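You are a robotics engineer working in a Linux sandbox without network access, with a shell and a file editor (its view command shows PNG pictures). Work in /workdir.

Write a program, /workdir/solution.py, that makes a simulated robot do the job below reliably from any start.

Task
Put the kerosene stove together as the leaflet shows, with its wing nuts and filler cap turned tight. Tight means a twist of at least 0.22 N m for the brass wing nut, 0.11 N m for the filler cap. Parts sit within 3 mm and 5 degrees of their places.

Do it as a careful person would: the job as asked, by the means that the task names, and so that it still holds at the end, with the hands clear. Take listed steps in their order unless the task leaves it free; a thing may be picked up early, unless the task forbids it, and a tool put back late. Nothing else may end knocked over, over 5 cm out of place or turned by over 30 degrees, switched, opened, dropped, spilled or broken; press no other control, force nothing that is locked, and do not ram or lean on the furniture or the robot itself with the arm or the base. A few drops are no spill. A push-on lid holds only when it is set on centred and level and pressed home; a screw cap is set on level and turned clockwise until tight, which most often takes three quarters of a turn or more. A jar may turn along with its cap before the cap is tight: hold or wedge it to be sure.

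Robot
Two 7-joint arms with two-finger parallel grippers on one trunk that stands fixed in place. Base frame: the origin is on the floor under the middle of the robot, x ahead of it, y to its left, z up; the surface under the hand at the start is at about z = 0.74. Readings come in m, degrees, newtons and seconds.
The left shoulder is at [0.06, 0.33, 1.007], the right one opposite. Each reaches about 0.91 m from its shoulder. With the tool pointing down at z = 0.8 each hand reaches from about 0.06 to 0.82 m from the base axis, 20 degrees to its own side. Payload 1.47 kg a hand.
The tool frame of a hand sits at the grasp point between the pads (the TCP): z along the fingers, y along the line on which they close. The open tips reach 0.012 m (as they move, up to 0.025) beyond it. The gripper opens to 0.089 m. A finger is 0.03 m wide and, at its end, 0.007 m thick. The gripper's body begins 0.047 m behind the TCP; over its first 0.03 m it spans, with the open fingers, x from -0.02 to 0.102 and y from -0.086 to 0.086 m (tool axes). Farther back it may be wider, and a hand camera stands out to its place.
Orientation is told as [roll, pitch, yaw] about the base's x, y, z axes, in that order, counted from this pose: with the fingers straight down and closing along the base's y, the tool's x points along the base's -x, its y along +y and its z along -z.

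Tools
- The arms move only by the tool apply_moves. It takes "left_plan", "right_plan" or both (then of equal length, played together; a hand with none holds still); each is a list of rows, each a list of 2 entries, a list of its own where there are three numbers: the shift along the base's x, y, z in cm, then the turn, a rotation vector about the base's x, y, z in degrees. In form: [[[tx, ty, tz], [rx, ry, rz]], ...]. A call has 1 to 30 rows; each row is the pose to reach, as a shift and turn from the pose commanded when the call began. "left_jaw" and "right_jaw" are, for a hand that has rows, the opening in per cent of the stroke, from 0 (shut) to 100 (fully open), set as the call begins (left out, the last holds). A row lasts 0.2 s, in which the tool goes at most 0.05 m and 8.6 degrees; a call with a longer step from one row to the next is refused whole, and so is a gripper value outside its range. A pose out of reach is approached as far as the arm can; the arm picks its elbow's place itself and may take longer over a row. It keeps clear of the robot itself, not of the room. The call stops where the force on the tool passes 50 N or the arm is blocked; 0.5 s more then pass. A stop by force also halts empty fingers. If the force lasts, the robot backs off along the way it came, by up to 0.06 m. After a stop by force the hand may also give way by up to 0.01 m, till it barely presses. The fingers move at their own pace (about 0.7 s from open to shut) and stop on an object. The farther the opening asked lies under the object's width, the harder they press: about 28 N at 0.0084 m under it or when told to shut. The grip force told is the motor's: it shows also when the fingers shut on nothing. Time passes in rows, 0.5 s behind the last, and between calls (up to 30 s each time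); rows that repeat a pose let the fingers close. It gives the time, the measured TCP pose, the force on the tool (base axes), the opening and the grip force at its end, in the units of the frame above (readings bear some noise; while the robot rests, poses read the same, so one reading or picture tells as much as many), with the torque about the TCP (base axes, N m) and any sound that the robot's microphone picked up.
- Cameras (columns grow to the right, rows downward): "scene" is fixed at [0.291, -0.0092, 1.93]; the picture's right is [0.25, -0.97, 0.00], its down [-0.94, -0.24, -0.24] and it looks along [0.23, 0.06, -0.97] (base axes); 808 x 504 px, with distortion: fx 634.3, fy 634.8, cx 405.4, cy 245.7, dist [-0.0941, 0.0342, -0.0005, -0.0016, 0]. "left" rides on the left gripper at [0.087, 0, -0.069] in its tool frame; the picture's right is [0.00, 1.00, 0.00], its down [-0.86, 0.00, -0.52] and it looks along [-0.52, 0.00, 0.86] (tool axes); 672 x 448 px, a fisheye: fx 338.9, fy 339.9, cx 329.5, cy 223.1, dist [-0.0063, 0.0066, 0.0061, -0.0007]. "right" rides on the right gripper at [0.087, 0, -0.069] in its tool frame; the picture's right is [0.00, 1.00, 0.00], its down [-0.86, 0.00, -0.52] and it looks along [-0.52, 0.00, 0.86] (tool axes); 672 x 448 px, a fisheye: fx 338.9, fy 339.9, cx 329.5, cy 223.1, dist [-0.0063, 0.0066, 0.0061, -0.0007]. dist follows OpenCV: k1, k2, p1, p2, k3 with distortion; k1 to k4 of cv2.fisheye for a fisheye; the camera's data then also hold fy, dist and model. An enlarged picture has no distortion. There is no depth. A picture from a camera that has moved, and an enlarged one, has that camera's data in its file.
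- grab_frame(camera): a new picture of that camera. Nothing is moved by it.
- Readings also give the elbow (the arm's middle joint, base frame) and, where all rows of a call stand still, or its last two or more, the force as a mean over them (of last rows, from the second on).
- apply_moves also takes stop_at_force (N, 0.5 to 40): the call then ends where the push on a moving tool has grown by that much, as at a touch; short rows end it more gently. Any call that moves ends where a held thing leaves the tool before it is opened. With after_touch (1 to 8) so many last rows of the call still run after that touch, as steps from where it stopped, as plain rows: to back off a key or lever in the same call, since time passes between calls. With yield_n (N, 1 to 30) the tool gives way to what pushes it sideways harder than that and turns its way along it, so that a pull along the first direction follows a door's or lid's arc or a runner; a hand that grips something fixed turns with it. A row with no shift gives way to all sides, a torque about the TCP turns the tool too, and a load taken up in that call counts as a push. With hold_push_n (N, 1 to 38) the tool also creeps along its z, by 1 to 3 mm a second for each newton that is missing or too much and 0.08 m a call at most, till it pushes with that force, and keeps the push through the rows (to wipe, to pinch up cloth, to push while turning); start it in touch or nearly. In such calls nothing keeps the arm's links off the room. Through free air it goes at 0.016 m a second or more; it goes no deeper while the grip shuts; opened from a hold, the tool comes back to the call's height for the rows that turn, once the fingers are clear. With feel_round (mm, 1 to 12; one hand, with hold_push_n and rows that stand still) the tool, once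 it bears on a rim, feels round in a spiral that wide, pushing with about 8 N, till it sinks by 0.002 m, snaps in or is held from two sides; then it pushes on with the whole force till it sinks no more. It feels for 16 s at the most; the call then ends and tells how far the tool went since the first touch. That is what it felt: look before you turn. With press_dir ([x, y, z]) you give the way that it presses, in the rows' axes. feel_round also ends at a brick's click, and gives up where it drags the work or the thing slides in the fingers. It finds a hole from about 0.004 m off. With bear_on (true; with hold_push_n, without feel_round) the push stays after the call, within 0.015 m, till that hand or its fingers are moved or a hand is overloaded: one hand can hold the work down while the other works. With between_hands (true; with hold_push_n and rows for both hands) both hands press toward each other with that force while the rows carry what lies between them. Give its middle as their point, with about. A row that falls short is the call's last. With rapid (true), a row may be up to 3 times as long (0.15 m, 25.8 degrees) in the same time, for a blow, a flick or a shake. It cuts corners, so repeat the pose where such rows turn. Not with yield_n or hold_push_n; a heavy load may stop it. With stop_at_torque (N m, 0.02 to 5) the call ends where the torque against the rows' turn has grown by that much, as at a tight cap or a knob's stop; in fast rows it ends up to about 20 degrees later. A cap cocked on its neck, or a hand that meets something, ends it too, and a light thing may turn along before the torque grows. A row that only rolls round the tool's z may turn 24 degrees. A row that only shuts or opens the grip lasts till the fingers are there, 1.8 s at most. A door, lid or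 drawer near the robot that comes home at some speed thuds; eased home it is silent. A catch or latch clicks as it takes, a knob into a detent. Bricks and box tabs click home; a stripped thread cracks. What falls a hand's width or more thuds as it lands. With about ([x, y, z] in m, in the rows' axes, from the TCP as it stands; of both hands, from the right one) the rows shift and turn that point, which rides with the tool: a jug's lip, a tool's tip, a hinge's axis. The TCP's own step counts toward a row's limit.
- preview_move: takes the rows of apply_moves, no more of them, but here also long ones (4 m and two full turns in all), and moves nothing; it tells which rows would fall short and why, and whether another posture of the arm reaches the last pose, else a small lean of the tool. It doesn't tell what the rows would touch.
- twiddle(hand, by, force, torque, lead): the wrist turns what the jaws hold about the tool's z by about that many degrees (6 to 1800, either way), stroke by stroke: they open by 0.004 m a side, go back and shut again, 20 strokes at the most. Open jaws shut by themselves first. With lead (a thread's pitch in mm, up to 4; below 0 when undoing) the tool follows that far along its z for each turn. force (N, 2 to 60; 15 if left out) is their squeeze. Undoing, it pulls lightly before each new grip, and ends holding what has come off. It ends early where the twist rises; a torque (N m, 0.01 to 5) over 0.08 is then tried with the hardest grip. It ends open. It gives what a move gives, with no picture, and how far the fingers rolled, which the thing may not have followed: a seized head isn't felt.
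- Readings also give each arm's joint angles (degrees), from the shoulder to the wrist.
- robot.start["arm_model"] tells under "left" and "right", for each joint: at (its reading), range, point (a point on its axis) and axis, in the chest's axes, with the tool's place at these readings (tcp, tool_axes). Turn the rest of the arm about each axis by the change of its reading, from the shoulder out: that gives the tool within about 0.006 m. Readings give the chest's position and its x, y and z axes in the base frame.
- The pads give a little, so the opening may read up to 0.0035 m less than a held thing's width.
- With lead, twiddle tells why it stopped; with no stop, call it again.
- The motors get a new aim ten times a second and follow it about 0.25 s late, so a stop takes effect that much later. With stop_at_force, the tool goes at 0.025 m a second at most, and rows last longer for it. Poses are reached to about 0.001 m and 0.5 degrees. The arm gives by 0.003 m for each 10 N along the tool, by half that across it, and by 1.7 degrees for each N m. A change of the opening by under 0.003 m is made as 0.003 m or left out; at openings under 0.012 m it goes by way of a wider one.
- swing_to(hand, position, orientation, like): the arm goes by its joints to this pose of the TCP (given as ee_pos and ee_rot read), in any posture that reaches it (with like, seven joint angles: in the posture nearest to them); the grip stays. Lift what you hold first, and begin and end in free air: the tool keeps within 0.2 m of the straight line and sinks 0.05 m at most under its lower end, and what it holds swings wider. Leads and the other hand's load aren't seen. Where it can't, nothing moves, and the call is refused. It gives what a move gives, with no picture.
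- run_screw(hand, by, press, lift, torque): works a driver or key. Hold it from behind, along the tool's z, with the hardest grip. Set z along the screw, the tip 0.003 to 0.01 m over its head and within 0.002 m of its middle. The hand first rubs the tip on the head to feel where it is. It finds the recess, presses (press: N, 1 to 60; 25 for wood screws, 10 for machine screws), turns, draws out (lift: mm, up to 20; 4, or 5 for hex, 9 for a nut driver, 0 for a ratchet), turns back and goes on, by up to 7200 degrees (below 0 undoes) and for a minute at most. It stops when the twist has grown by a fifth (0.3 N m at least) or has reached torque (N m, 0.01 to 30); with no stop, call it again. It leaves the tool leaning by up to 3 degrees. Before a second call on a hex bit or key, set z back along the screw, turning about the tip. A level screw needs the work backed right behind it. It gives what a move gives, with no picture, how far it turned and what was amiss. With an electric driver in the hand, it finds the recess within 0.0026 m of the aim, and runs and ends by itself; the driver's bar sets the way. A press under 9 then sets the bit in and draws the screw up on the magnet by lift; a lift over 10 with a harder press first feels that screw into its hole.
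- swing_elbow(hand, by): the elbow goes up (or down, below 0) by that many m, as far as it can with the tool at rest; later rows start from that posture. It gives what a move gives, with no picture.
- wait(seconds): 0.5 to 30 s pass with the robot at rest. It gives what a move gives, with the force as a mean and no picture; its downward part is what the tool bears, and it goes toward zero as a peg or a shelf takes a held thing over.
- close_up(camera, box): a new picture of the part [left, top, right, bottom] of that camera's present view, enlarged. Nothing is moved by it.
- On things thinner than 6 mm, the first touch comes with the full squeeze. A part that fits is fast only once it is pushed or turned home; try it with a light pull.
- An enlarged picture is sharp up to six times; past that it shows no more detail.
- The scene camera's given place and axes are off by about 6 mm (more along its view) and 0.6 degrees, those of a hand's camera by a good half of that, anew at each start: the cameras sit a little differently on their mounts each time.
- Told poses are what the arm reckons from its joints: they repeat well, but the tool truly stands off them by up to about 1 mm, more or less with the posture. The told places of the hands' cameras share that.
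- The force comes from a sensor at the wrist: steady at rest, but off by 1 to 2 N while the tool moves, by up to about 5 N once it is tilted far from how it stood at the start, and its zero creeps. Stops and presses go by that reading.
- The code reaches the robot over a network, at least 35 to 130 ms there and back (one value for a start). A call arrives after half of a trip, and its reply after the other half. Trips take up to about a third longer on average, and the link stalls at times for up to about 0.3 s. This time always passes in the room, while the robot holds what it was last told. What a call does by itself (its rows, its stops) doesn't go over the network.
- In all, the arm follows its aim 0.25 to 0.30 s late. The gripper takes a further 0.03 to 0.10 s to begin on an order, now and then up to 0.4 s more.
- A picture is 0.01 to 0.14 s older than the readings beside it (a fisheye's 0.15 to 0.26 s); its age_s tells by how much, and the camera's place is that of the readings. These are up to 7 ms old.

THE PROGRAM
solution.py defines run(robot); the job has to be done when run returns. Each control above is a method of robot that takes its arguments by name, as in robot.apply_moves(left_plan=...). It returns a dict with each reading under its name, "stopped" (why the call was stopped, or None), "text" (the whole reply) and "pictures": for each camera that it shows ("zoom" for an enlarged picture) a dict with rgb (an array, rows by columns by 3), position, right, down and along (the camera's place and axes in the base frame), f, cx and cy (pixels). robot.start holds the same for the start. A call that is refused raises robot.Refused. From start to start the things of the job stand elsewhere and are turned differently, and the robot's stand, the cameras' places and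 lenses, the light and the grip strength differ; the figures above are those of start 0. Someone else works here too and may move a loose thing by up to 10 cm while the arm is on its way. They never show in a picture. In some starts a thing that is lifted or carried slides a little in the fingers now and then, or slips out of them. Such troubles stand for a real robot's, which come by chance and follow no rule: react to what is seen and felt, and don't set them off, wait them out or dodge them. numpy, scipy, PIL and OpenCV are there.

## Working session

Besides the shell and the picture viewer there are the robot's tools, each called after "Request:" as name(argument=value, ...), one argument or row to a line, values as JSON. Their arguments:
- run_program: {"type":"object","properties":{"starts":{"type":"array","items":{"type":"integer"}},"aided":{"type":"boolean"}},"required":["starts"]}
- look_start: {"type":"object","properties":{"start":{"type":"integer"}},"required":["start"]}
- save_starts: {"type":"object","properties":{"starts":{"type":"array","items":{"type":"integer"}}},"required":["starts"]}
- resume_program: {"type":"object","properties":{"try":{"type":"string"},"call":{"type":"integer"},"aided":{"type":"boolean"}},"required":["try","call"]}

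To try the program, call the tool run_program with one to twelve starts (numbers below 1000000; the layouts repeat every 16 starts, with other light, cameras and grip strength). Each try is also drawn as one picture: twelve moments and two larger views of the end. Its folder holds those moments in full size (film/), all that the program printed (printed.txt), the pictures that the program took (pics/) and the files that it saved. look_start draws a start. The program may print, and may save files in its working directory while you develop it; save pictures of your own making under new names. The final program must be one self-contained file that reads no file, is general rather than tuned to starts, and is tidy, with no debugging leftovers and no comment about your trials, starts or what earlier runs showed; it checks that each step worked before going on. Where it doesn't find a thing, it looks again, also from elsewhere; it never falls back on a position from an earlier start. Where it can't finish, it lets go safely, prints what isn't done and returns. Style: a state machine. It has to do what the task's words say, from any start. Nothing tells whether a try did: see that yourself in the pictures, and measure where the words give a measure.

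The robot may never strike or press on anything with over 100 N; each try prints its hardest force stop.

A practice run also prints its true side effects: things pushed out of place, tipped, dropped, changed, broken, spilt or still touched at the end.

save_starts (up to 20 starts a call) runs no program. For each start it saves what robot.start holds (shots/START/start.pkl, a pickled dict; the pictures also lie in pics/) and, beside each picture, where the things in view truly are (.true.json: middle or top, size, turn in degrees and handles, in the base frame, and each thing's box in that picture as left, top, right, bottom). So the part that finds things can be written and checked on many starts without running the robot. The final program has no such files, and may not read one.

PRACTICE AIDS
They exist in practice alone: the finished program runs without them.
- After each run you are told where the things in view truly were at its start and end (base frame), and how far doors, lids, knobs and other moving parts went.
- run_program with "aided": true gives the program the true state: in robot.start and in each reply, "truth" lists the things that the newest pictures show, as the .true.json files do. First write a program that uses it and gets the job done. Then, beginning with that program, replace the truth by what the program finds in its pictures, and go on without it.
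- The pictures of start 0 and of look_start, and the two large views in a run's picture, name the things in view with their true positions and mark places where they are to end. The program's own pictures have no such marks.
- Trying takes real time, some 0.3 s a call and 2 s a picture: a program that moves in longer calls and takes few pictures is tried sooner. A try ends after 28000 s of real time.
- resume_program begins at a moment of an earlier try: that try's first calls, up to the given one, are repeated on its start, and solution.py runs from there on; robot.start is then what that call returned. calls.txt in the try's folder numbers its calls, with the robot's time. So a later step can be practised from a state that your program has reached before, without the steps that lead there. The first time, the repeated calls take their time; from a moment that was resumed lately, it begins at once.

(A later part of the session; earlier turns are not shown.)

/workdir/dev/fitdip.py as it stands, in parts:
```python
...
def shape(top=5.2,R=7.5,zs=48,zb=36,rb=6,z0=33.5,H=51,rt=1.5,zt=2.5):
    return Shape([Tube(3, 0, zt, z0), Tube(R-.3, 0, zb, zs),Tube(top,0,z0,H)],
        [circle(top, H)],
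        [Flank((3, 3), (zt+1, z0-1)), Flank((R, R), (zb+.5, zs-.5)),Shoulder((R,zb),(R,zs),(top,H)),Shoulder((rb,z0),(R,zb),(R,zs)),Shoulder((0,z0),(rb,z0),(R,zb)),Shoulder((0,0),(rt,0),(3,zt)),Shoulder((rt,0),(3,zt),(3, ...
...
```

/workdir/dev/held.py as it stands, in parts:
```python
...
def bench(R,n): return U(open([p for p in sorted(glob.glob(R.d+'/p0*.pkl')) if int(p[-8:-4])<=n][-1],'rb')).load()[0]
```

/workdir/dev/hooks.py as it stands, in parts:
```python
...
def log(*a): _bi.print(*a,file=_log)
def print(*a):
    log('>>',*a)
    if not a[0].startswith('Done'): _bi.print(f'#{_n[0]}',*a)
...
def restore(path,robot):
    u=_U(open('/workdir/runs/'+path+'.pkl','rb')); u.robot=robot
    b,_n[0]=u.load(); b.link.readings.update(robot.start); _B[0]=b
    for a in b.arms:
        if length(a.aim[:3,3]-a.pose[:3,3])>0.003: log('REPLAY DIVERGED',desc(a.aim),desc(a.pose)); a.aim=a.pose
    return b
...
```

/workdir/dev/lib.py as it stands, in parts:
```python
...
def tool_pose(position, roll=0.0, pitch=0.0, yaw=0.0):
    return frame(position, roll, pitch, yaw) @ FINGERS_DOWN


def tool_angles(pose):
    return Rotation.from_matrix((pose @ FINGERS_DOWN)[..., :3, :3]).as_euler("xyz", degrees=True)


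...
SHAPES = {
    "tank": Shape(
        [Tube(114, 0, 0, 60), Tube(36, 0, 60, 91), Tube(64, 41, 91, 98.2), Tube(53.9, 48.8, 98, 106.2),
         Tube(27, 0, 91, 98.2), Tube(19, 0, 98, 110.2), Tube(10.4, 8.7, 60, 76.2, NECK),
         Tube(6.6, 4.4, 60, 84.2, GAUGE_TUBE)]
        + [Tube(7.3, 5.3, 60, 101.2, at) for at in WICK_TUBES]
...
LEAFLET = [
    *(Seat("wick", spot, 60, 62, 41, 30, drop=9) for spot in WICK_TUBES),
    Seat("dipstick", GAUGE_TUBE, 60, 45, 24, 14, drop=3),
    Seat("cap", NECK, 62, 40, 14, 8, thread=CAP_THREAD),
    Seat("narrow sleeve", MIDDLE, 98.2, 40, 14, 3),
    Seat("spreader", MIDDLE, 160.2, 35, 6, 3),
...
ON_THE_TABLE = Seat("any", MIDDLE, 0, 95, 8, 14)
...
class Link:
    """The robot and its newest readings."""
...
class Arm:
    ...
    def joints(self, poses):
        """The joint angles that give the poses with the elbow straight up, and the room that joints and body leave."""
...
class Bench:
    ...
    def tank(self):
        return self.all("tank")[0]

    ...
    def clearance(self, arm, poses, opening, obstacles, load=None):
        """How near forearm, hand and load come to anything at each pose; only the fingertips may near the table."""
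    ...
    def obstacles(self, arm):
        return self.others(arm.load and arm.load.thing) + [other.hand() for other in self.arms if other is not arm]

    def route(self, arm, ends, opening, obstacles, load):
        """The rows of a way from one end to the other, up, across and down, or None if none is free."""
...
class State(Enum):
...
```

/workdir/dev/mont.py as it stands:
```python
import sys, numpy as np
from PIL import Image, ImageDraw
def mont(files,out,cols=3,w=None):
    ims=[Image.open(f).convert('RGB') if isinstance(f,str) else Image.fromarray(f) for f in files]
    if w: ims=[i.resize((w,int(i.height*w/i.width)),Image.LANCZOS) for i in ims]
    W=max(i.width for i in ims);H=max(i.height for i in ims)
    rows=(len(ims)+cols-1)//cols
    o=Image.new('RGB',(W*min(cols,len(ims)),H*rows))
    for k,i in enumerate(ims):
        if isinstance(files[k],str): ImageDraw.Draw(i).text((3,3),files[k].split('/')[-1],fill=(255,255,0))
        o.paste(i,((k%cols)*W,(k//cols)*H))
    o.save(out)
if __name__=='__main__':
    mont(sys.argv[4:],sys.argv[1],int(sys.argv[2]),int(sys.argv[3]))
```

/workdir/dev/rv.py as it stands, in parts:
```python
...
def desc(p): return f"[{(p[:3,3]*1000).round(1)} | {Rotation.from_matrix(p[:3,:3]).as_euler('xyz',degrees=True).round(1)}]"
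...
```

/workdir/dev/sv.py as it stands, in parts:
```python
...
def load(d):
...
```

View /workdir/v/m1.png

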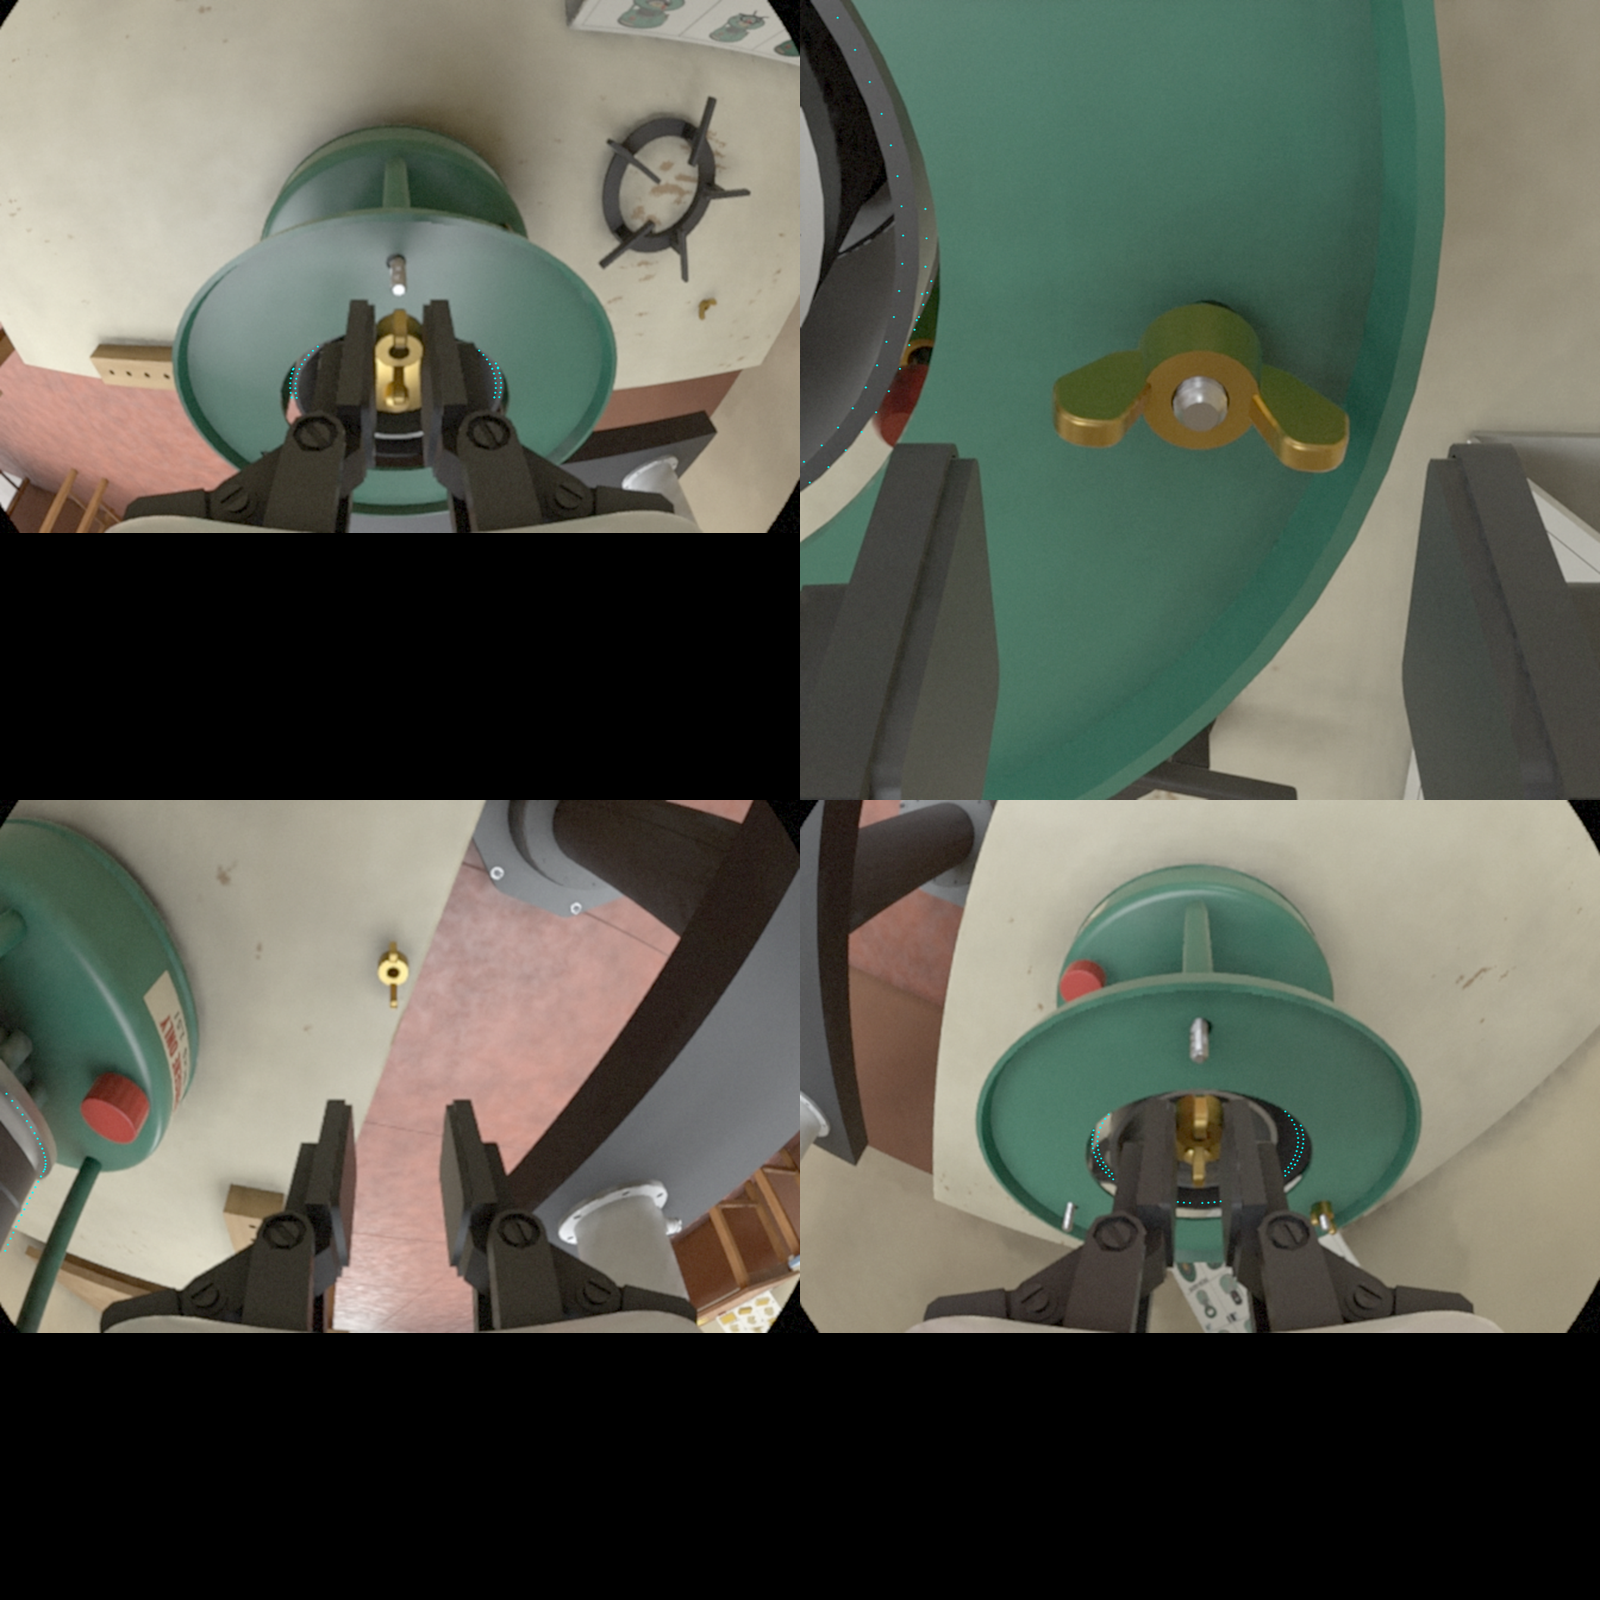

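```bash
cd /workdir/dev && ls ../runs/062_start169/*.pkl | tr '\n' ' '; ls ../runs/062_start169/film; cat pk.py; sed -n 80,140p hooks.py
```

```text
../runs/062_start169/p0053.pkl ../runs/062_start169/p0070.pkl ../runs/062_start169/p0087.pkl ../runs/062_start169/p0104.pkl ../runs/062_start169/p0121.pkl ../runs/062_start169/p0138.pkl ../runs/062_start169/p0155.pkl ../runs/062_start169/p0172.pkl ../runs/062_start169/p0191.pkl ../runs/062_start169/p0246.pkl ../runs/062_start169/p0263.pkl ../runs/062_start169/p0283.pkl ../runs/062_start169/p0302.pkl ../runs/062_start169/p0319.pkl ../runs/062_start169/p0336.pkl ../runs/062_start169/p0349.pkl ../runs/062_start169/p0366.pkl ../runs/062_start169/p0383.pkl ../runs/062_start169/p0472.pkl ../runs/062_start169/p0490.pkl ../runs/062_start169/p0575.pkl ../runs/062_start169/p0592.pkl ../runs/062_start169/p0672.pkl ../runs/062_start169/p0741.pkl 00_0s.png
01_37s.png
02_135s.png
03_196s.png
04_279s.png
05_384s.png
06_479s.png
07_663s.png
08_911s.png
09_1129s.png
10_1320s.png
11_1502s.png
import re,sys,numpy as np
V=lambda l,k:np.array(re.search(rf' {k}(-?\d\S+)',l)[1].split(','),float)
for a in sys.argv[1:]:
    d,n=a.split(':'); L=open(f'/workdir/runs/{d[:3]}_start{d[4:]}/log.txt').read().splitlines()
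    i=next(i for i,l in enumerate(L) if l.startswith(f'#{n} ')); p0=V(L[i],'P'); out=[]; up=L[i]
    for l in L[i:]:
        if not l.startswith('#'): break
        if 'force=' in l: q=V(l,'P')-p0; out.append(f"({q[0]:.1f},{q[1]:.1f}){-q[2]-6:.1f}"+('' if 'force on' in l else '*'))
    print(a,'P',p0,'R',V(L[i],'R'),' '.join(out))
            if name=='search': log('  search',who,thing,a[0].slant,[(round(s,2),desc(t.pose)) for s,t in r])
            elif name=='fit_mount': log('  mount',desc(r[0]),desc(r[1]),r[2])
            elif name=='wicks_in': log('  wicks',[_f(w.position[:2],0,1000) for w in r])
            else:
                views=a[1] if name=='best_fit' else [a[1]] if name=='search_stove' else [a[0]] if name in('find_held','find_exactly') else a[0]; d=step_between(thing.pose,r[0]); R=np.eye(3)
                if who=='look_at_load': R=views[0].hand.pose[:3,:3]
                log(f'  {name} {who} {thing.kind} {r[1]} d{_f(d[0]@R,1,1000)} r{_f(d[1]@R)} s{_x[0][6]*100:.1f}')
                if views and (who!='review' or r[1].share<SEEN): overlay(f'{who}_{thing.kind}',views[0],[thing.at(r[0])],[o for o in _B[0].bench.things if o is not thing and not(thing.kind==o.kind and thing.kind in('tank','rack','plate')) and not(thing.shape is not SHAPES[thing.kind] and o in _B[0].bench.holders)])
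        except Exception as x: log('HOOK ERROR',name,repr(x))
        return r
    globals()[name]=g
for _s in ('fit','best_fit','fit_at_rest','find_exactly','find_askew','find_near','find_lie','find_held','search_stove','search','fit_mount','wicks_in'): _traced(_s)
```

```bash
cd /workdir/dev && cat > ch2.py <<'EOF'
from rv import *
import lib
class U(pickle.Unpickler):
    def persistent_load(s,p): return getattr(lib,p[1]) if p[0]=='c' else SHAPES[p[1]] if p[0]=='s' else (LEAFLET+[ON_THE_TABLE])[p[1]] if p[0]=='l' else None
b,n=U(open('/workdir/runs/062_start169/p0472.pkl','rb')).load()
arm=b.arms[0]; goal=tool_pose((.3625,.1364,.8639),0,-10,106.2)
obs=b.bench.obstacles(arm)
rows=b.bench.route(arm,np.array([arm.aim,goal]),0.04,obs,None)
for p in rows:
    print((p[:3,3]*1000).round(0),tool_angles(p).round(0),(b.bench.clearance(arm,p[None],0.04,obs)*1000).round(1),arm.joints(p)[0].round(0))
print(desc(b.bench.tank.pose))
im=[np.array(Image.open(f'/workdir/runs/062_start169/film/{f}.png').convert('RGB')) for f in ('07_663s','08_911s','09_1129s')]
print(im[0].shape)
h,w=im[0].shape[:2]; cx,cy=int(w*.5),int(h*.39); k=int(w*.07)
mont([(255*(cv2.resize(i[cy-k:cy+k,cx-k:cx+k],(500,500),interpolation=cv2.INTER_CUBIC)/255)**.6).astype(np.uint8) for i in im],'/workdir/v/m1.png',3)
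EOF
python ch2.py; sed -n "575,662p" ../runs/062_start169/log.txt | sed 's/ | q.*//' | cut -c1-125 | head -60
```

```text
[ 636.  182. 1008.] [  0.  -1. 149.] [30.] [ 14.  25.  -0.  77.  -0.  79. -16.]
[ 600.  168. 1008.] [  0.  -2. 144.] [30.] [ 17.  19.  -0.  85.  -1.  78. -19.]
[ 564.  155. 1008.] [  0.  -3. 138.] [30.] [ 20.  14.  -0.  92.  -1.  77. -22.]
[ 526.  145. 1008.] [  0.  -5. 132.] [30.] [ 22.   8.  -0.  99.  -2.  77. -25.]
[ 489.  138. 1008.] [  0.  -6. 126.] [30.] [ 25.   3.  -0. 106.  -3.  76. -27.]
[ 450.  134. 1008.] [  0.  -7. 120.] [30.] [ 29.  -3.   0. 112.  -4.  77. -30.]
[ 412.  133. 1008.] [  0.  -8. 114.] [30.] [ 32.  -9.   0. 118.  -5.  77. -33.]
[ 373.  135. 1008.] [  0. -10. 108.] [30.] [ 35. -15.   0. 124.  -6.  78. -35.]
[362. 136. 980.] [  0. -10. 106.] [30.] [ 36. -15.   0. 130.  -6.  74. -35.]
[362. 136. 941.] [  0. -10. 106.] [30.] [ 36. -13.   0. 134.  -7.  67. -35.]
[362. 136. 903.] [  0. -10. 106.] [30.] [ 36. -10.   0. 138.  -7.  60. -34.]
[362. 136. 864.] [  0. -10. 106.] [30.] [ 36.  -6.   0. 141.  -8.  53. -33.]
[[574.4 199.2 740. ] | [ -0.   -0.1 -90.1]]
(400, 640, 3)
  find_exactly look_at_guide tank M(0.83,30) d0.2,0.2,-0.0 r-0.0,0.0,0.0 s-0.0
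  fit looks_seated nut M(0.93,155) d0.1,0.0,-0.1 r0.2,0.2,0.3 s0.5
== plan nut real 985
== tighten nut real 985
#384 t782 l14 jaw=44.9 P669.5,200.2,998.5 R-0.1,-0.1,97.8 F-0.4,-0.2,0.6 T0.02,-0.04,-0.01 w40.3/0 
  find_exactly look_at_guide tank M(0.76,26) d0.4,-0.0,-0.0 r0.0,0.0,-0.0 s-0.0
  best_fit look_at_screw nut M(0.86,121) d-0.1,-0.3,-0.1 r0.2,-0.0,0.2 s-0.4
#386 t789 l26 jaw=44.9 P670.3,199.3,998.5 R0.0,0.1,-82.1 F-0.8,-0.2,0.7 T0.01,-0.10,-0.01 w40.3/0 
  find_exactly look_at_guide tank M(0.88,44) d-0.1,-0.6,0.0 r0.0,0.0,-0.0 s0.0
  best_fit look_at_screw nut M(0.87,122) d0.1,0.3,-0.0 r-0.2,-0.1,0.1 s0.1
#388 t793 l16  P670.2,199.6,998.8 R-0.1,0.0,179.8 F-0.7,-0.4,0.7 T0.05,-0.07,-0.01 w40.3/0 
#389 t795 l5 force=4 P670.5,199.4,976.2 R-0.1,0.0,179.8 F-0.5,-0.1,0.7 T0.01,-0.04,0.00 w40.3/0 
#390 t796 l1 jaw=8.99 P670.5,199.4,976.2 R-0.1,0.1,179.8 F-0.7,-0.2,0.8 T0.03,-0.07,-0.01 w8.8/0 
#391 t797 l2 force=4 P670.8,199.2,973.0 R-0.1,0.0,179.8 F-0.8,-0.2,1.0 T0.03,-0.08,0.00 w8.8/0 the force on the tool chan
#392 t800 l8 torque=0.15 P670.6,199.3,973.4 R0.1,0.2,57.9 F0.1,0.0,0.0 T-0.01,-0.13,0.02 w8.5/1 
#393 t801 l1 jaw=44.9 P670.6,199.3,973.4 R0.1,0.2,58.0 F-0.8,-0.1,0.4 T0.00,-0.09,0.00 w40.0/0 
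#394 t804 l11  P670.5,199.3,975.6 R0.1,-0.1,-113.0 F-0.7,0.1,0.9 T-0.02,-0.08,0.00 w40.0/0 
#395 t805 l1 jaw=8.99 P670.5,199.3,975.6 R0.1,-0.1,-113.1 F-0.6,-0.1,0.7 T0.01,-0.06,0.00 w8.5/0 
#396 t808 l11 torque=0.15 P670.6,199.5,973.1 R-0.2,-0.1,58.0 F-0.5,0.1,0.9 T0.03,-0.07,0.02 w8.8/1 
#397 t810 l1 jaw=44.9 P670.5,199.5,973.0 R-0.2,-0.1,58.0 F-0.7,-0.2,0.8 T0.03,-0.07,0.00 w39.6/0 
#398 t812 l11  P670.2,199.3,975.8 R0.1,-0.1,-113.1 F-1.0,-0.3,0.6 T0.03,-0.13,0.00 w39.6/0 
#399 t814 l1 jaw=8.99 P670.2,199.3,975.8 R0.1,-0.1,-113.2 F-0.7,-0.1,0.6 T0.00,-0.08,0.00 w7.6/0 
#400 t817 l11 torque=0.15 P670.6,199.2,972.8 R0.0,0.0,57.8 F-0.1,0.6,0.9 T-0.09,-0.07,0.02 w7.9/1 
#401 t818 l1 jaw=44.9 P670.6,199.2,972.8 R0.0,0.0,57.8 F-0.6,0.2,0.8 T-0.04,-0.06,0.00 w40.0/0 
#402 t821 l11  P669.9,199.3,974.6 R0.2,0.0,-112.9 F-0.5,0.0,0.7 T0.00,-0.05,0.00 w40.0/0 
#403 t822 l1 jaw=8.99 P669.9,199.3,974.6 R0.2,0.0,-112.9 F-0.3,0.0,0.7 T-0.01,-0.01,0.00 w7.9/0 
#404 t825 l11 torque=0.15 P670.5,199.3,972.8 R-0.1,0.0,57.7 F-0.8,-0.5,0.4 T-0.04,-0.08,0.02 w8.5/1 
#405 t826 l1 jaw=44.9 P670.5,199.3,972.8 R-0.1,0.1,57.7 F-0.8,0.2,0.6 T-0.04,-0.09,0.00 w40.0/0 
#406 t829 l11  P670.1,200.1,974.1 R0.1,0.0,-112.8 F-0.7,0.3,0.7 T-0.05,-0.07,0.00 w40.0/0 
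#407 t830 l1 jaw=8.99 P670.2,200.2,974.0 R0.1,0.0,-112.9 F-0.6,0.2,0.5 T-0.04,-0.06,0.00 w8.5/0 
#408 t832 l2 force=4 P670.4,199.9,971.2 R0.1,0.0,-112.9 F-1.1,-0.2,1.4 T0.03,-0.08,0.00 w8.5/1 the force on the tool chan
#409 t834 l11 torque=0.15 P670.4,199.0,971.9 R-0.1,-0.2,57.7 F-0.9,0.7,0.7 T-0.05,-0.08,0.03 w8.8/1 
#410 t836 l1 jaw=44.9 P670.4,199.0,971.8 R-0.1,-0.2,57.7 F-0.9,0.1,0.9 T-0.03,-0.10,0.00 w39.6/0 
#411 t838 l11  P671.1,199.1,973.6 R-0.3,-0.1,-113.1 F-0.3,0.1,0.6 T-0.02,-0.01,-0.01 w39.6/0 
#412 t840 l1 jaw=8.99 P671.1,199.0,973.6 R-0.3,-0.1,-113.2 F-0.3,-0.1,0.8 T0.01,-0.01,-0.01 w7.6/0 
#413 t842 l11 torque=0.15 P670.2,199.0,971.0 R-0.3,-0.2,57.6 F-1.4,0.3,0.9 T0.05,-0.12,0.02 w7.9/1 
#414 t844 l1 jaw=44.9 P670.2,199.0,971.0 R-0.3,-0.2,57.6 F-0.8,-0.2,0.7 T0.04,-0.09,0.00 w40.0/0 
#415 t847 l11  P670.4,199.5,973.6 R0.0,-0.1,-113.2 F-0.5,-0.1,0.5 T0.00,-0.04,0.00 w40.0/0 
#416 t848 l1 jaw=8.99 P670.7,199.6,973.0 R0.0,-0.1,-113.2 F-0.9,-0.1,0.8 T0.00,-0.11,0.00 w7.9/0 
#417 t852 l11 torque=0.15 P670.3,198.8,970.5 R-0.1,0.0,57.8 F-0.9,0.4,0.5 T0.01,-0.06,0.03 w8.5/1 
#418 t853 l1 jaw=44.9 P670.3,198.8,970.5 R-0.1,0.0,57.8 F-0.5,0.2,0.8 T-0.03,-0.06,0.00 w40.3/0 
#419 t856 l11  P670.7,198.6,972.8 R-0.1,0.0,-113.2 F-0.7,-0.1,0.1 T0.00,-0.07,0.00 w40.3/0 
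#420 t857 l1 jaw=8.99 P670.9,198.9,972.9 R-0.1,0.0,-113.2 F-0.3,0.0,0.1 T-0.01,-0.02,0.00 w8.8/0 
#421 t861 l11 torque=0.15 P670.3,198.9,970.0 R-0.1,-0.2,57.5 F-0.4,0.0,0.5 T0.00,-0.04,0.00 w7.9/0 
#422 t862 l1 jaw=44.9 P670.3,198.9,970.0 R-0.1,-0.2,57.5 F-0.5,0.1,0.6 T-0.03,-0.05,0.00 w40.0/0 
#423 t865 l11  P670.6,199.2,971.8 R-0.3,-0.1,-113.2 F-0.6,-0.1,0.5 T0.01,-0.06,0.00 w40.0/0 
#424 t866 l1 jaw=8.99 P670.5,199.2,971.9 R-0.3,-0.1,-113.2 F-0.7,0.0,0.5 T-0.01,-0.08,0.00 w7.9/0 
#425 t868 l2 force=4 P671.0,199.1,969.2 R-0.3,-0.1,-113.2 F-1.2,0.1,1.6 T-0.02,-0.12,0.00 w7.9/0 the force on the tool chan
#426 t871 l11 torque=0.15 P670.6,198.8,969.7 R0.3,0.0,57.9 F-1.3,-0.5,0.4 T-0.04,-0.04,0.02 w8.5/1 
#427 t872 l1 jaw=44.9 P670.7,199.0,969.7 R0.3,0.0,58.0 F-0.6,0.0,0.4 T0.00,-0.06,0.00 w40.3/0 
#428 t875 l11  P670.3,199.3,971.8 R0.4,0.0,-112.9 F-1.0,0.0,0.3 T0.00,-0.12,0.00 w40.3/0 
#429 t876 l1 jaw=8.99 P670.5,199.8,972.1 R0.4,0.0,-112.9 F-1.3,-0.2,0.4 T0.02,-0.17,0.00 w8.5/0 
#430 t879 l11 torque=0.15 P670.2,198.6,969.2 R0.2,0.0,57.7 F-0.5,-0.4,0.6 T0.02,-0.11,0.02 w8.5/1 
#431 t880 l1 jaw=44.9 P670.9,199.3,969.4 R0.2,0.0,57.8 F-0.8,-0.2,0.5 T0.02,-0.09,-0.01 w40.0/0 
#432 t883 l11  P670.2,199.1,971.2 R0.4,0.0,-113.2 F-0.8,-0.1,0.5 T0.01,-0.09,-0.01 w40.0/0 
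#433 t884 l1 jaw=8.99 P670.2,199.2,971.2 R0.4,0.0,-113.2 F-0.7,-0.2,0.5 T0.02,-0.08,0.00 w8.5/0 
#434 t886 l8 torque=0.15 P671.0,199.6,968.6 R0.0,-0.1,135.0 F-0.3,0.2,0.8 T0.04,-0.02,0.00 w8.5/0 
#435 t890 l15 torque=0.12 P670.1,199.5,968.4 R0.0,0.0,109.0 F0.7,1.4,0.5 T0.08,-0.12,0.03 w8.8/1 
#436 t894 l15 torque=0.12 P670.9,199.4,968.3 R0.1,0.1,83.1 F0.8,-0.1,0.7 T0.05,-0.06,0.02 w8.8/1 
#437 t897 l15 torque=0.12 P670.8,199.5,968.2 R0.2,-0.1,58.0 F-0.4,0.1,0.5 T-0.02,-0.04,0.02 w9.2/0 
```

View /workdir/v/m1.png

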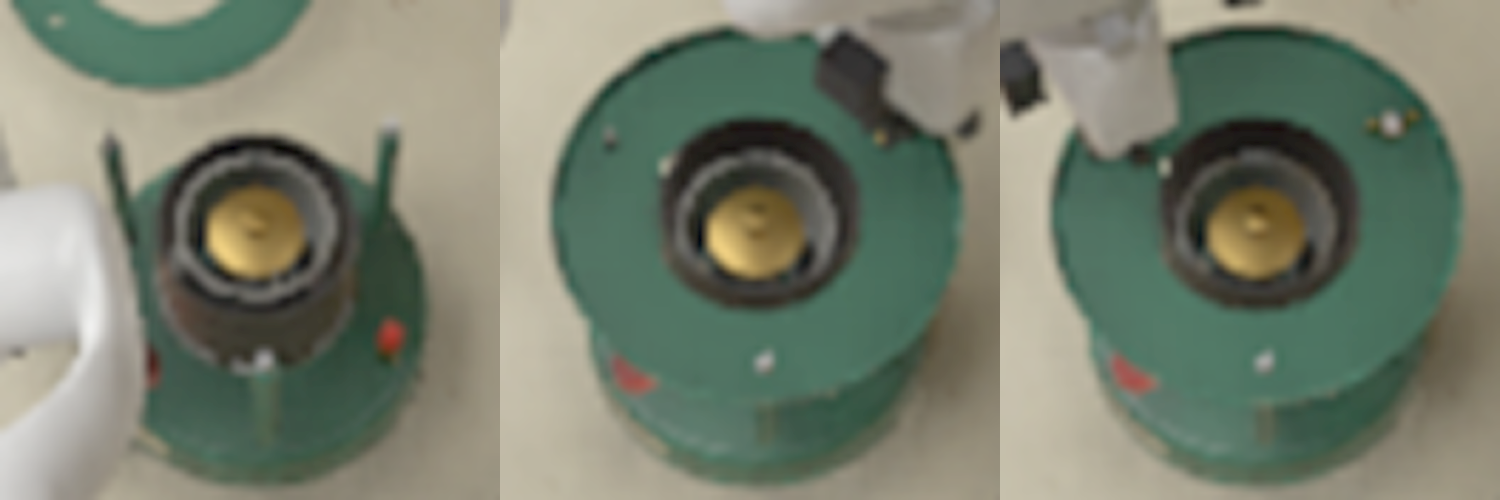

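```bash
cd /workdir && cat dev/build.sh; cat dev/r2.py; cat > dev/r4.py <<'EOF'

_c2=Link.call
def _tr(self,control,**k):
    r=_c2(self,control,**k)
    t=r.get('truth')
    if _n[0]%50==20 or not hasattr(self,'shown'):
        self.shown=1; log('RAW',str(t)[:600])
    try:
        items=t if isinstance(t,list) else next(v for v in t.values() if isinstance(v,list))
        log('   TRUE',_n[0],f"t{r['time']:.1f}",[{k:v for k,v in i.items() if 'box' not in k and k!='size'} for i in items if 'chimney' in str(i)][:1])
    except Exception as x: log('ERR',repr(x))
    if _n[0]>480: raise SystemExit
    return r
Link.call=_tr
def run(robot):
    b=restore('062_start169/p0319',robot)
    b.survey=lambda:State.PLAN
    try: b.run()
    except SystemExit: pass
EOF
dev/build.sh dev/hooks.py dev/r4.py
```

```text
#!/bin/bash
# build.sh extra.py : library + experiment
cd /workdir
cat src/[a-y]_*.py > dev/lib.py
cat dev/lib.py "$@" > solution.py
def run(robot):
    b=restore('055_start147/p0448',robot)
    first=[State.PLAN]
    b.survey=lambda: State.PLAN
    def stop(self=b,f=b.tick_off):
        f(); b.seats.clear()
    b.tick_off=stop
    globals()['save']=lambda *a:None
    b.run()
RIM_GRIPS[:]=[g for g in RIM_GRIPS if g.cost>=6]
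```

Request:
resume_program(
  try="062_start169",
  call=319,
  aided=true,
)

```text
start 169: the program crashed; ended at 639 s after 0 calls; force stops 0; side effects: none; picture: runs/063_start169/film.png
truly, at the start (base frame, m): stove tank middle [0.575, 0.2, 0.845], turned -90.0 degrees; stove wick middle [0.405, 0.577, 0.778], turned -86.0 degrees; stove wick middle [0.408, 0.545, 0.778], turned -86.0 degrees; stove wick middle [0.41, 0.513, 0.778], turned -86.0 degrees; stove wick middle [0.412, 0.481, 0.778], turned -86.0 degrees; stove wick middle [0.414, 0.449, 0.778], turned -86.0 degrees; stove wick middle [0.416, 0.417, 0.778], turned -86.0 degrees; fuel dipstick middle [0.477, 0.528, 0.746], turned 81.0 degrees; narrow flame sleeve middle [0.517, -0.27, 0.774], turned 130.0 degrees; flame spreader middle [0.645, -0.268, 0.754], turned 37.0 degrees; wide flame sleeve middle [0.398, -0.212, 0.779], turned 161.0 degrees; stove chimney middle [0.457, -0.006, 0.782], turned -85.0 degrees; stove top plate middle [0.68, 0.49, 0.746], turned -25.0 degrees; pan ring middle [0.65, -0.073, 0.76], turned -80.0 degrees; brass wing nut middle [0.419, 0.255, 0.749], turned 142.0 degrees; brass wing nut middle [0.498, -0.201, 0.749], turned 154.0 degrees
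truly, at the end (base frame, m): stove tank middle [0.575, 0.2, 0.845], turned -90.0 degrees; stove wick middle [0.575, 0.166, 0.83], turned -58.0 degrees; stove wick middle [0.605, 0.183, 0.83], turned 150.0 degrees; stove wick middle [0.604, 0.217, 0.83], turned -122.0 degrees; stove wick middle [0.575, 0.234, 0.83], turned -89.0 degrees; stove wick middle [0.545, 0.217, 0.83], turned 138.0 degrees; stove wick middle [0.545, 0.183, 0.83], turned -150.0 degrees; fuel dipstick middle [0.622, 0.118, 0.825], turned 135.0 degrees; narrow flame sleeve middle [0.575, 0.2, 0.872], turned 70.0 degrees; flame spreader middle [0.575, 0.2, 0.912], turned -154.0 degrees; wide flame sleeve middle [0.575, 0.2, 0.877], turned -63.0 degrees; stove chimney middle [0.575, 0.199, 0.88], turned 37.0 degrees; stove top plate middle [0.68, 0.49, 0.746], turned -25.0 degrees; pan ring middle [0.65, -0.073, 0.76], turned -80.0 degrees; brass wing nut middle [0.419, 0.255, 0.749], turned 142.0 degrees; brass wing nut middle [0.498, -0.201, 0.749], turned 154.0 degrees
Traceback (most recent call last):
  File "solution.py", line 2639, in run
    try: b.run()
         ~~~~~^^
  File "solution.py", line 1968, in run
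    state = getattr(self, state.value)()
  File "solution.py", line 2589, in g
    if name=='plan': save(self,f'p{_n[0]:04d}')
                     ~~~~^^^^^^^^^^^^^^^^^^^^^^
  File "solution.py", line 2574, in save
    p=_P(f); p.robot=b.link.robot; p.dump((b,_n[0]))
                                   ~~~~~~^^^^^^^^^^^
AttributeError: Can't get local object 'run.<locals>.<lambda>'
```

```bash
cd /workdir && sed -i 's/    b.survey=lambda:State.PLAN/    Builder.survey=lambda s:State.PLAN/' dev/r4.py && dev/build.sh dev/hooks.py dev/r4.py
```

```text
(no output)
```

Request:
resume_program(
  try="062_start169",
  call=319,
  aided=true,
)

```text
start 169: the program ran to its end; ended at 993 s after 162 calls; force stops 0; side effects: stove nut is still touched; picture: runs/064_start169/film.png
truly, at the start (base frame, m): stove tank middle [0.575, 0.2, 0.845], turned -90.0 degrees; stove wick middle [0.405, 0.577, 0.778], turned -86.0 degrees; stove wick middle [0.408, 0.545, 0.778], turned -86.0 degrees; stove wick middle [0.41, 0.513, 0.778], turned -86.0 degrees; stove wick middle [0.412, 0.481, 0.778], turned -86.0 degrees; stove wick middle [0.414, 0.449, 0.778], turned -86.0 degrees; stove wick middle [0.416, 0.417, 0.778], turned -86.0 degrees; fuel dipstick middle [0.477, 0.528, 0.746], turned 81.0 degrees; narrow flame sleeve middle [0.517, -0.27, 0.774], turned 130.0 degrees; flame spreader middle [0.645, -0.268, 0.754], turned 37.0 degrees; wide flame sleeve middle [0.398, -0.212, 0.779], turned 161.0 degrees; stove chimney middle [0.457, -0.006, 0.782], turned -85.0 degrees; stove top plate middle [0.68, 0.49, 0.746], turned -25.0 degrees; pan ring middle [0.65, -0.073, 0.76], turned -80.0 degrees; brass wing nut middle [0.419, 0.255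, 0.749], turned 142.0 degrees; brass wing nut middle [0.498, -0.201, 0.749], turned 154.0 degrees
truly, at the end (base frame, m): stove tank middle [0.575, 0.2, 0.845], turned -90.0 degrees; fuel dipstick middle [0.622, 0.118, 0.825], turned 135.0 degrees; narrow flame sleeve middle [0.574, 0.2, 0.872], turned 70.0 degrees; flame spreader middle [0.575, 0.2, 0.912], turned -154.0 degrees; wide flame sleeve middle [0.576, 0.2, 0.877], turned -62.0 degrees; stove chimney middle [0.576, 0.201, 0.88], turned 87.0 degrees; stove top plate middle [0.574, 0.201, 0.936], turned -90.0 degrees; pan ring middle [0.65, -0.073, 0.76], turned -80.0 degrees; brass wing nut middle [0.671, 0.2, 0.942], turned -21.0 degrees; brass wing nut middle [0.498, -0.201, 0.749], turned 154.0 degrees; brass wing nut middle [0.527, 0.283, 0.966], turned -61.0 degrees; filler cap middle [0.482, 0.2, 0.811], turned 139.0 degrees; wick block middle [0.411, 0.487, 0.755], turned -86.0 degrees
```

```bash
cd /workdir/runs/064_start169; grep -m1 RAW log.txt | cut -c1-500; grep -m2 "TRUE\|ERR" log.txt | cut -c1-400; grep DIVERG log.txt
```

```text
RAW [{'name': 'stove tank', 'centre': [0.575, 0.2, 0.845], 'size': [0.228, 0.228, 0.211], 'yaw': -90.0, 'tilt': 0, 'foot_top_z': [0.74, 0.951]}, {'name': 'stove wick', 'centre': [0.604, 0.217, 0.83], 'size': [0.008, 0.008, 0.06], 'yaw': -122.0, 'tilt': 0, 'foot_top_z': [0.8, 0.86]}, {'name': 'stove wick', 'centre': [0.545, 0.183, 0.83], 'size': [0.008, 0.008, 0.06], 'yaw': -150.0, 'tilt': 0, 'foot_top_z': [0.8, 0.86]}, {'name': 'fuel dipstick', 'centre': [0.622, 0.118, 0.825], 'size': [0.015, 0.
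   TRUE 320 t646.0 [{'name': 'stove chimney', 'centre': [0.575, 0.199, 0.88], 'yaw': 37.0, 'tilt': 0, 'foot_top_z': [0.838, 0.922]}]
   TRUE 321 t647.7 [{'name': 'stove chimney', 'centre': [0.575, 0.199, 0.88], 'yaw': 37.0, 'tilt': 0, 'foot_top_z': [0.838, 0.922]}]
```

```bash
cd /workdir/runs/064_start169 && python3 - <<'EOF'
import re,ast
last=None; prev=''
for l in open('log.txt'):
    if l.startswith('#'): prev=l.split(' P')[0]
    if 'TRUE' in l:
        _,n,t,rest=l.split(None,3); d=ast.literal_eval(rest)
        s=(d[0]['centre'],d[0]['yaw'],d[0]['tilt'],d[0]['foot_top_z']) if d else None
        if s!=last: print(prev,*(s or [None]))
        last=s
EOF
```

```text
#320 t646 l15  [0.575, 0.199, 0.88] 37.0 0 [0.838, 0.922]
#442 t905 l15 torque=0.12 [0.578, 0.209, 0.885] 73.0 5 [0.838, 0.932]
#443 t908 l15 torque=0.12 [0.576, 0.201, 0.88] 87.0 0 [0.838, 0.922]
```

```bash
cd /workdir/runs && for r in 064 062; do echo $r; grep -E "^#(43[7-9]|44[0-9]|45[0-2]) " ${r}_start169/log.txt | sed 's/ | q.*//' | cut -c1-125; done; cat ../dev/moved.py; sed -n '/^def fit_at_rest/,/^def find_held/p' ../src/c_vision.py; grep -n "^SEEN\|^PLAIN\|^COARSE\|^FINE\|^ON_TABLE\|SEEN, " ../src/*.py | head
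```

```text
064
#437 t894 l15 torque=0.12 P670.6,199.2,968.3 R0.1,0.0,58.9 F-0.5,0.2,0.6 T-0.02,-0.03,0.02 w7.9/1 
#438 t896 l1 jaw=44.9 P670.6,199.2,968.3 R0.1,0.0,58.4 F-0.8,-0.2,0.9 T0.02,-0.09,-0.01 w39.6/0 
#439 t898 l11  P670.4,198.6,971.0 R0.4,0.0,-112.5 F-1.2,0.2,0.6 T-0.04,-0.16,0.00 w39.6/0 
#440 t900 l1 jaw=8.99 P671.0,199.4,971.2 R0.4,0.0,-112.6 F-0.8,0.1,0.7 T-0.03,-0.10,0.00 w7.6/0 
#441 t901 l2 force=4 P671.3,199.4,967.8 R0.6,0.1,-112.5 F-1.2,0.0,1.3 T0.03,-0.10,0.00 w7.6/0 the force on the tool chan
#442 t905 l15 torque=0.12 P670.2,199.0,968.0 R-0.1,0.0,-138.3 F-0.9,0.1,0.5 T-0.02,-0.12,0.00 w7.6/0 
#443 t908 l15 torque=0.12 P669.9,199.1,967.9 R-0.2,0.0,-164.3 F-0.8,0.3,0.5 T-0.06,-0.08,0.03 w7.9/1 
#444 t912 l15 torque=0.12 P669.7,199.6,967.9 R-0.4,-0.1,169.6 F-0.6,0.1,0.4 T0.04,-0.09,0.03 w7.9/1 
#445 t916 l15 torque=0.12 P670.4,199.9,967.8 R-0.3,-0.2,143.6 F0.7,2.0,0.8 T0.01,-0.13,0.03 w7.9/1 
#446 t919 l15 torque=0.12 P670.0,199.6,967.7 R-0.3,-0.1,117.9 F0.6,2.0,0.7 T0.03,-0.10,0.03 w7.9/1 
#447 t923 l15 torque=0.12 P670.2,198.7,967.9 R-0.6,0.0,91.7 F1.5,-0.3,0.5 T-0.07,-0.10,0.03 w7.9/2 
#448 t926 l15 torque=0.12 P670.1,198.9,967.9 R-0.4,0.0,65.7 F0.3,-0.7,0.8 T-0.01,-0.07,0.01 w7.6/0 
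#449 t928 l6 torque=0.12 P670.5,198.9,967.9 R-0.4,-0.1,58.2 F-0.8,0.3,1.0 T-0.01,-0.10,0.03 w7.9/2 
#450 t930 l1 jaw=44.9 P670.5,198.9,967.9 R-0.4,-0.1,58.2 F-0.7,0.0,1.0 T-0.01,-0.08,0.00 w40.0/0 
#451 t932 l11  P669.9,198.9,970.3 R-0.1,0.0,-113.1 F-0.3,0.0,0.5 T-0.01,-0.02,-0.01 w40.0/0 
#452 t934 l1 jaw=8.99 P669.9,199.0,970.3 R-0.1,0.0,-113.1 F-0.5,0.1,0.7 T-0.02,-0.06,-0.01 w7.9/0 
062
#437 t897 l15 torque=0.12 P670.8,199.5,968.2 R0.2,-0.1,58.0 F-0.4,0.1,0.5 T-0.02,-0.04,0.02 w9.2/0 
#438 t898 l1 jaw=44.9 P670.8,199.5,968.2 R0.2,-0.1,58.0 F-0.4,0.2,0.7 T-0.04,-0.03,-0.01 w40.0/0 
#439 t901 l11  P670.5,199.9,970.8 R0.4,-0.1,-113.0 F-0.7,0.0,0.6 T-0.02,-0.08,0.00 w40.0/0 
#440 t902 l1 jaw=8.99 P670.5,199.9,970.8 R0.4,-0.1,-113.0 F-0.6,0.0,0.5 T-0.02,-0.06,0.00 w7.6/0 
#441 t904 l2 force=4 P670.7,199.9,967.8 R0.3,-0.1,-113.0 F-0.7,-0.1,0.9 T0.00,-0.05,0.00 w7.9/0 the force on the tool chan
#442 t907 l15 torque=0.12 P670.2,199.0,967.9 R-0.2,0.2,-138.9 F-0.9,0.4,0.8 T-0.08,-0.09,0.03 w8.5/1 
#443 t911 l15 torque=0.12 P670.0,199.3,967.9 R-0.4,0.2,-165.1 F-0.8,0.2,1.1 T-0.02,-0.11,0.03 w8.5/1 
#444 t914 l15 torque=0.12 P670.4,199.5,967.7 R-0.4,0.3,169.2 F0.3,2.3,0.4 T0.02,-0.13,0.03 w8.5/1 
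#445 t918 l15 torque=0.12 P670.2,199.2,967.7 R-0.4,0.1,143.1 F0.8,1.7,0.6 T0.04,-0.11,0.03 w8.5/1 
#446 t922 l15 torque=0.12 P670.2,199.3,967.7 R0.0,0.2,117.0 F0.4,1.4,0.8 T0.06,-0.07,0.02 w7.9/1 
#447 t925 l15 torque=0.12 P670.8,199.1,968.1 R-0.4,0.2,91.1 F-0.6,0.4,0.5 T-0.02,-0.11,0.03 w8.5/1 
#448 t929 l15 torque=0.12 P670.6,199.2,968.0 R-0.3,0.2,64.9 F-1.1,-0.1,0.9 T-0.01,-0.11,0.03 w8.5/1 
#449 t931 l6 torque=0.12 P670.5,199.2,968.0 R-0.3,0.2,58.1 F-1.2,0.0,0.8 T0.03,-0.13,0.02 w8.5/1 
#450 t932 l1 jaw=44.9 P670.5,199.2,968.0 R-0.3,0.2,57.6 F-0.8,-0.1,0.7 T0.00,-0.10,-0.01 w40.0/0 
#451 t935 l11  P670.5,199.1,970.3 R0.0,0.1,-113.1 F-0.5,0.2,0.5 T-0.03,-0.06,0.00 w40.0/0 
#452 t936 l1 jaw=8.99 P670.5,199.2,970.3 R0.0,0.1,-113.2 F-0.6,0.1,0.3 T-0.02,-0.08,0.00 w8.5/0 
# offline: each thing is moved by 6-10 cm just before it is picked; can the planner go on?
from mock import *
import copy
def step(b,seat):
    B=b.bench; e=b.planner.fetch_tank_near() or b.planner.next_errand(seat); return e
def apply(b,e):
    B=b.bench; th=e.thing; B.put(th,e.goal); B.holders.pop(th,None)
    if e.seat is not ON_THE_TABLE: B.holders[th]=B.tank; b.seats.pop(0); return True
def snapshot(b): return [t.pose.copy() for t in b.bench.things],dict(b.bench.holders),list(b.seats),b.planner.rack_home
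def back(b,s):
    for t,p in zip(b.bench.things,s[0]): t.pose=p.copy()
    b.bench.holders=dict(s[1]); b.seats=list(s[2]); b.planner.rack_home=s[3]
for s in map(int,sys.argv[1:]):
    rng=np.random.default_rng(s); b=layout(s); B=b.bench; tried=set(); n=0; bad=[]
    while b.seats:
        try: e=step(b,b.seats[0])
        except Trouble as t:
            k=b.seats.pop(0).kind; [B.forget(x) for x in B.loose(k)[:1]]; continue
        th=e.thing
        if th not in tried and th.kind not in('wick','tank'):
            tried.add(th); snap=snapshot(b); k=0
            for _ in range(60):
                if k>=(6 if th.kind=='plate' else 3): break
                d=polar(rng.uniform(0.07,0.1),rng.uniform(0,360)); m=th.at(shifted(th.pose,*d))
                if outside(B.outline,m.position)>0.05-th.shape.radius*0.7 or min(gap(footprint(m),footprint(o)) for o in B.others(th,*B.holders))<0.012: continue
                k+=1; n+=1; th.pose=m.pose; trail=[]
                try:
                    for i in range(9):
                        x=step(b,b.seats[0]); trail.append(x.thing.kind[:4])
                        if apply(b,x): break
                    else: raise Trouble('endless')
                except Trouble as t: bad.append(f'{th.kind} to {m.position[:2].round(3)} sh{min(length(a.shoulder[:2]-m.position[:2]) for a in b.arms):.2f} {trail} {t}')
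                back(b,snap)
        apply(b,e)
    print(s,n,'tries;',*bad,sep='\n   ' if bad else ' ',flush=True)
def fit_at_rest(thing, views, others):
    """The pose of a thing at rest, whose height is known; how a lying one is rolled about its axis isn't kept."""
    if thing.standing or perched(thing):
        return fit(thing, views, others, reaches=COARSE)
    spread = (5 * MM, 5 * MM, 0.2 * MM, 8 if thing.shape.period else 0.01, 1.5, 10)
    pose, match = fit(thing, views, others, spread, thing.spot, COARSE)
    return thing.at(pose).spot @ resting(thing.kind, lie_of(thing).slant), match


def find_near(thing, views, others):
    """The pose of a thing that rests within some millimetres of where it is thought to be."""
    pose, match = fit_at_rest(thing, views, others)
    settled, better = settle(thing.at(pose), views, others)
    spun = thing.kind == "tank" and length(step_between(pose, settled)[1]) > 45
    return (settled, better) if better.share > match.share + 0.03 and not spun else (pose, match)


def find_exactly(thing, view, others):
    """The pose of an upright thing whose place is known within a few millimetres, and whose turn is known well."""
    spread = (2 * MM, 2 * MM, 0.1 * MM, 0.03, 0.03, 0.1)
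    pose, match = fit(thing, [view], others, spread)
    if match.share < CLEAR + 0.1:
        starts = [shifted(thing.pose, *polar(2.2 * MM, heading)) for heading in range(0, 360, 60)]
        other, better = best_fit(thing, starts, [view], others, spread)
        if better.share > match.share + 0.1:
            return other, better
    return pose, match


def find_lie(thing, views, others):
    """The pose of a thing that rests about where it is thought to be, on whichever of its sides, or askew."""
    spot = shifted(thing.spot, z=thing.skin[:, 2].min() - TABLE)
    poses = [thing.pose] + [spot @ resting(thing.kind, lie.slant)
                            for lie in LIES[thing.kind] if lie.on_table and lie is not lie_of(thing)]
    pose, match = max((find_near(thing.at(pose), views, others) for pose in poses),
                      key=lambda fitted: fitted[1].share ** 2 * fitted[1].count)
    if match.share < CLEAR and any(other.distance(thing.skin).min() < 0.01 for other in others):
        askew, better = find_askew(thing.at(pose), views, others)
        if better.share > match.share + 0.15:
            return askew, better
    return pose, match


def likeliest(thing, poses, views, others, grain):
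    """Those ten of the poses in which the thing's edges lie on the most contrast."""
    scores = np.zeros(len(poses))
    for view in views:
        edges = view.visible_edges(thing, others)
        if len(edges):
            scores += view.contrast(poses, edges[::1 + len(edges) // 200], grain)
    return poses[np.argsort(-scores)[:10]]


def find_askew(thing, views, others):
    """The pose of a thing that leans on another or is caught on it, a little over where it is thought to be."""
    most, aside = math.degrees(min(0.5, 0.016 / thing.shape.reach)), span(-9, 9, 3)
    x, y, z, roll, pitch = np.array(list(itertools.product(aside, aside, span(0, 21, 3), *[span(-1, 1, 0.34)] * 2))).T
    middle = frame(thing.middle)
    poses = middle @ frame(np.c_[x, y, z] * MM, most * roll, most * pitch) @ inverse(middle) @ thing.pose
    spread = (4 * MM, 4 * MM, 4 * MM, most / 2, most / 2, 5)
    return best_fit(thing, likeliest(thing, poses, views, others, 3 * MM), views, others, spread, middle, COARSE)


def find_held(thing, view, others, pads):
../src/c_vision.py:145:SEEN, PLAIN, CLEAR = 0.4, 0.55, 0.7
../src/c_vision.py:146:ON_TABLE = (10 * MM, 10 * MM, 0.1 * MM, 0.05, 0.05, 10)
../src/c_vision.py:147:FINE = np.array([2, 1.2, 0.7, 0.5]) * MM
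../src/c_vision.py:148:COARSE = np.r_[4 * MM, 3 * MM, FINE]
../src/g_task.py:117:        if match.share < max(SEEN, CLEAR - 0.05 - 0.1 * self.setbacks):
```

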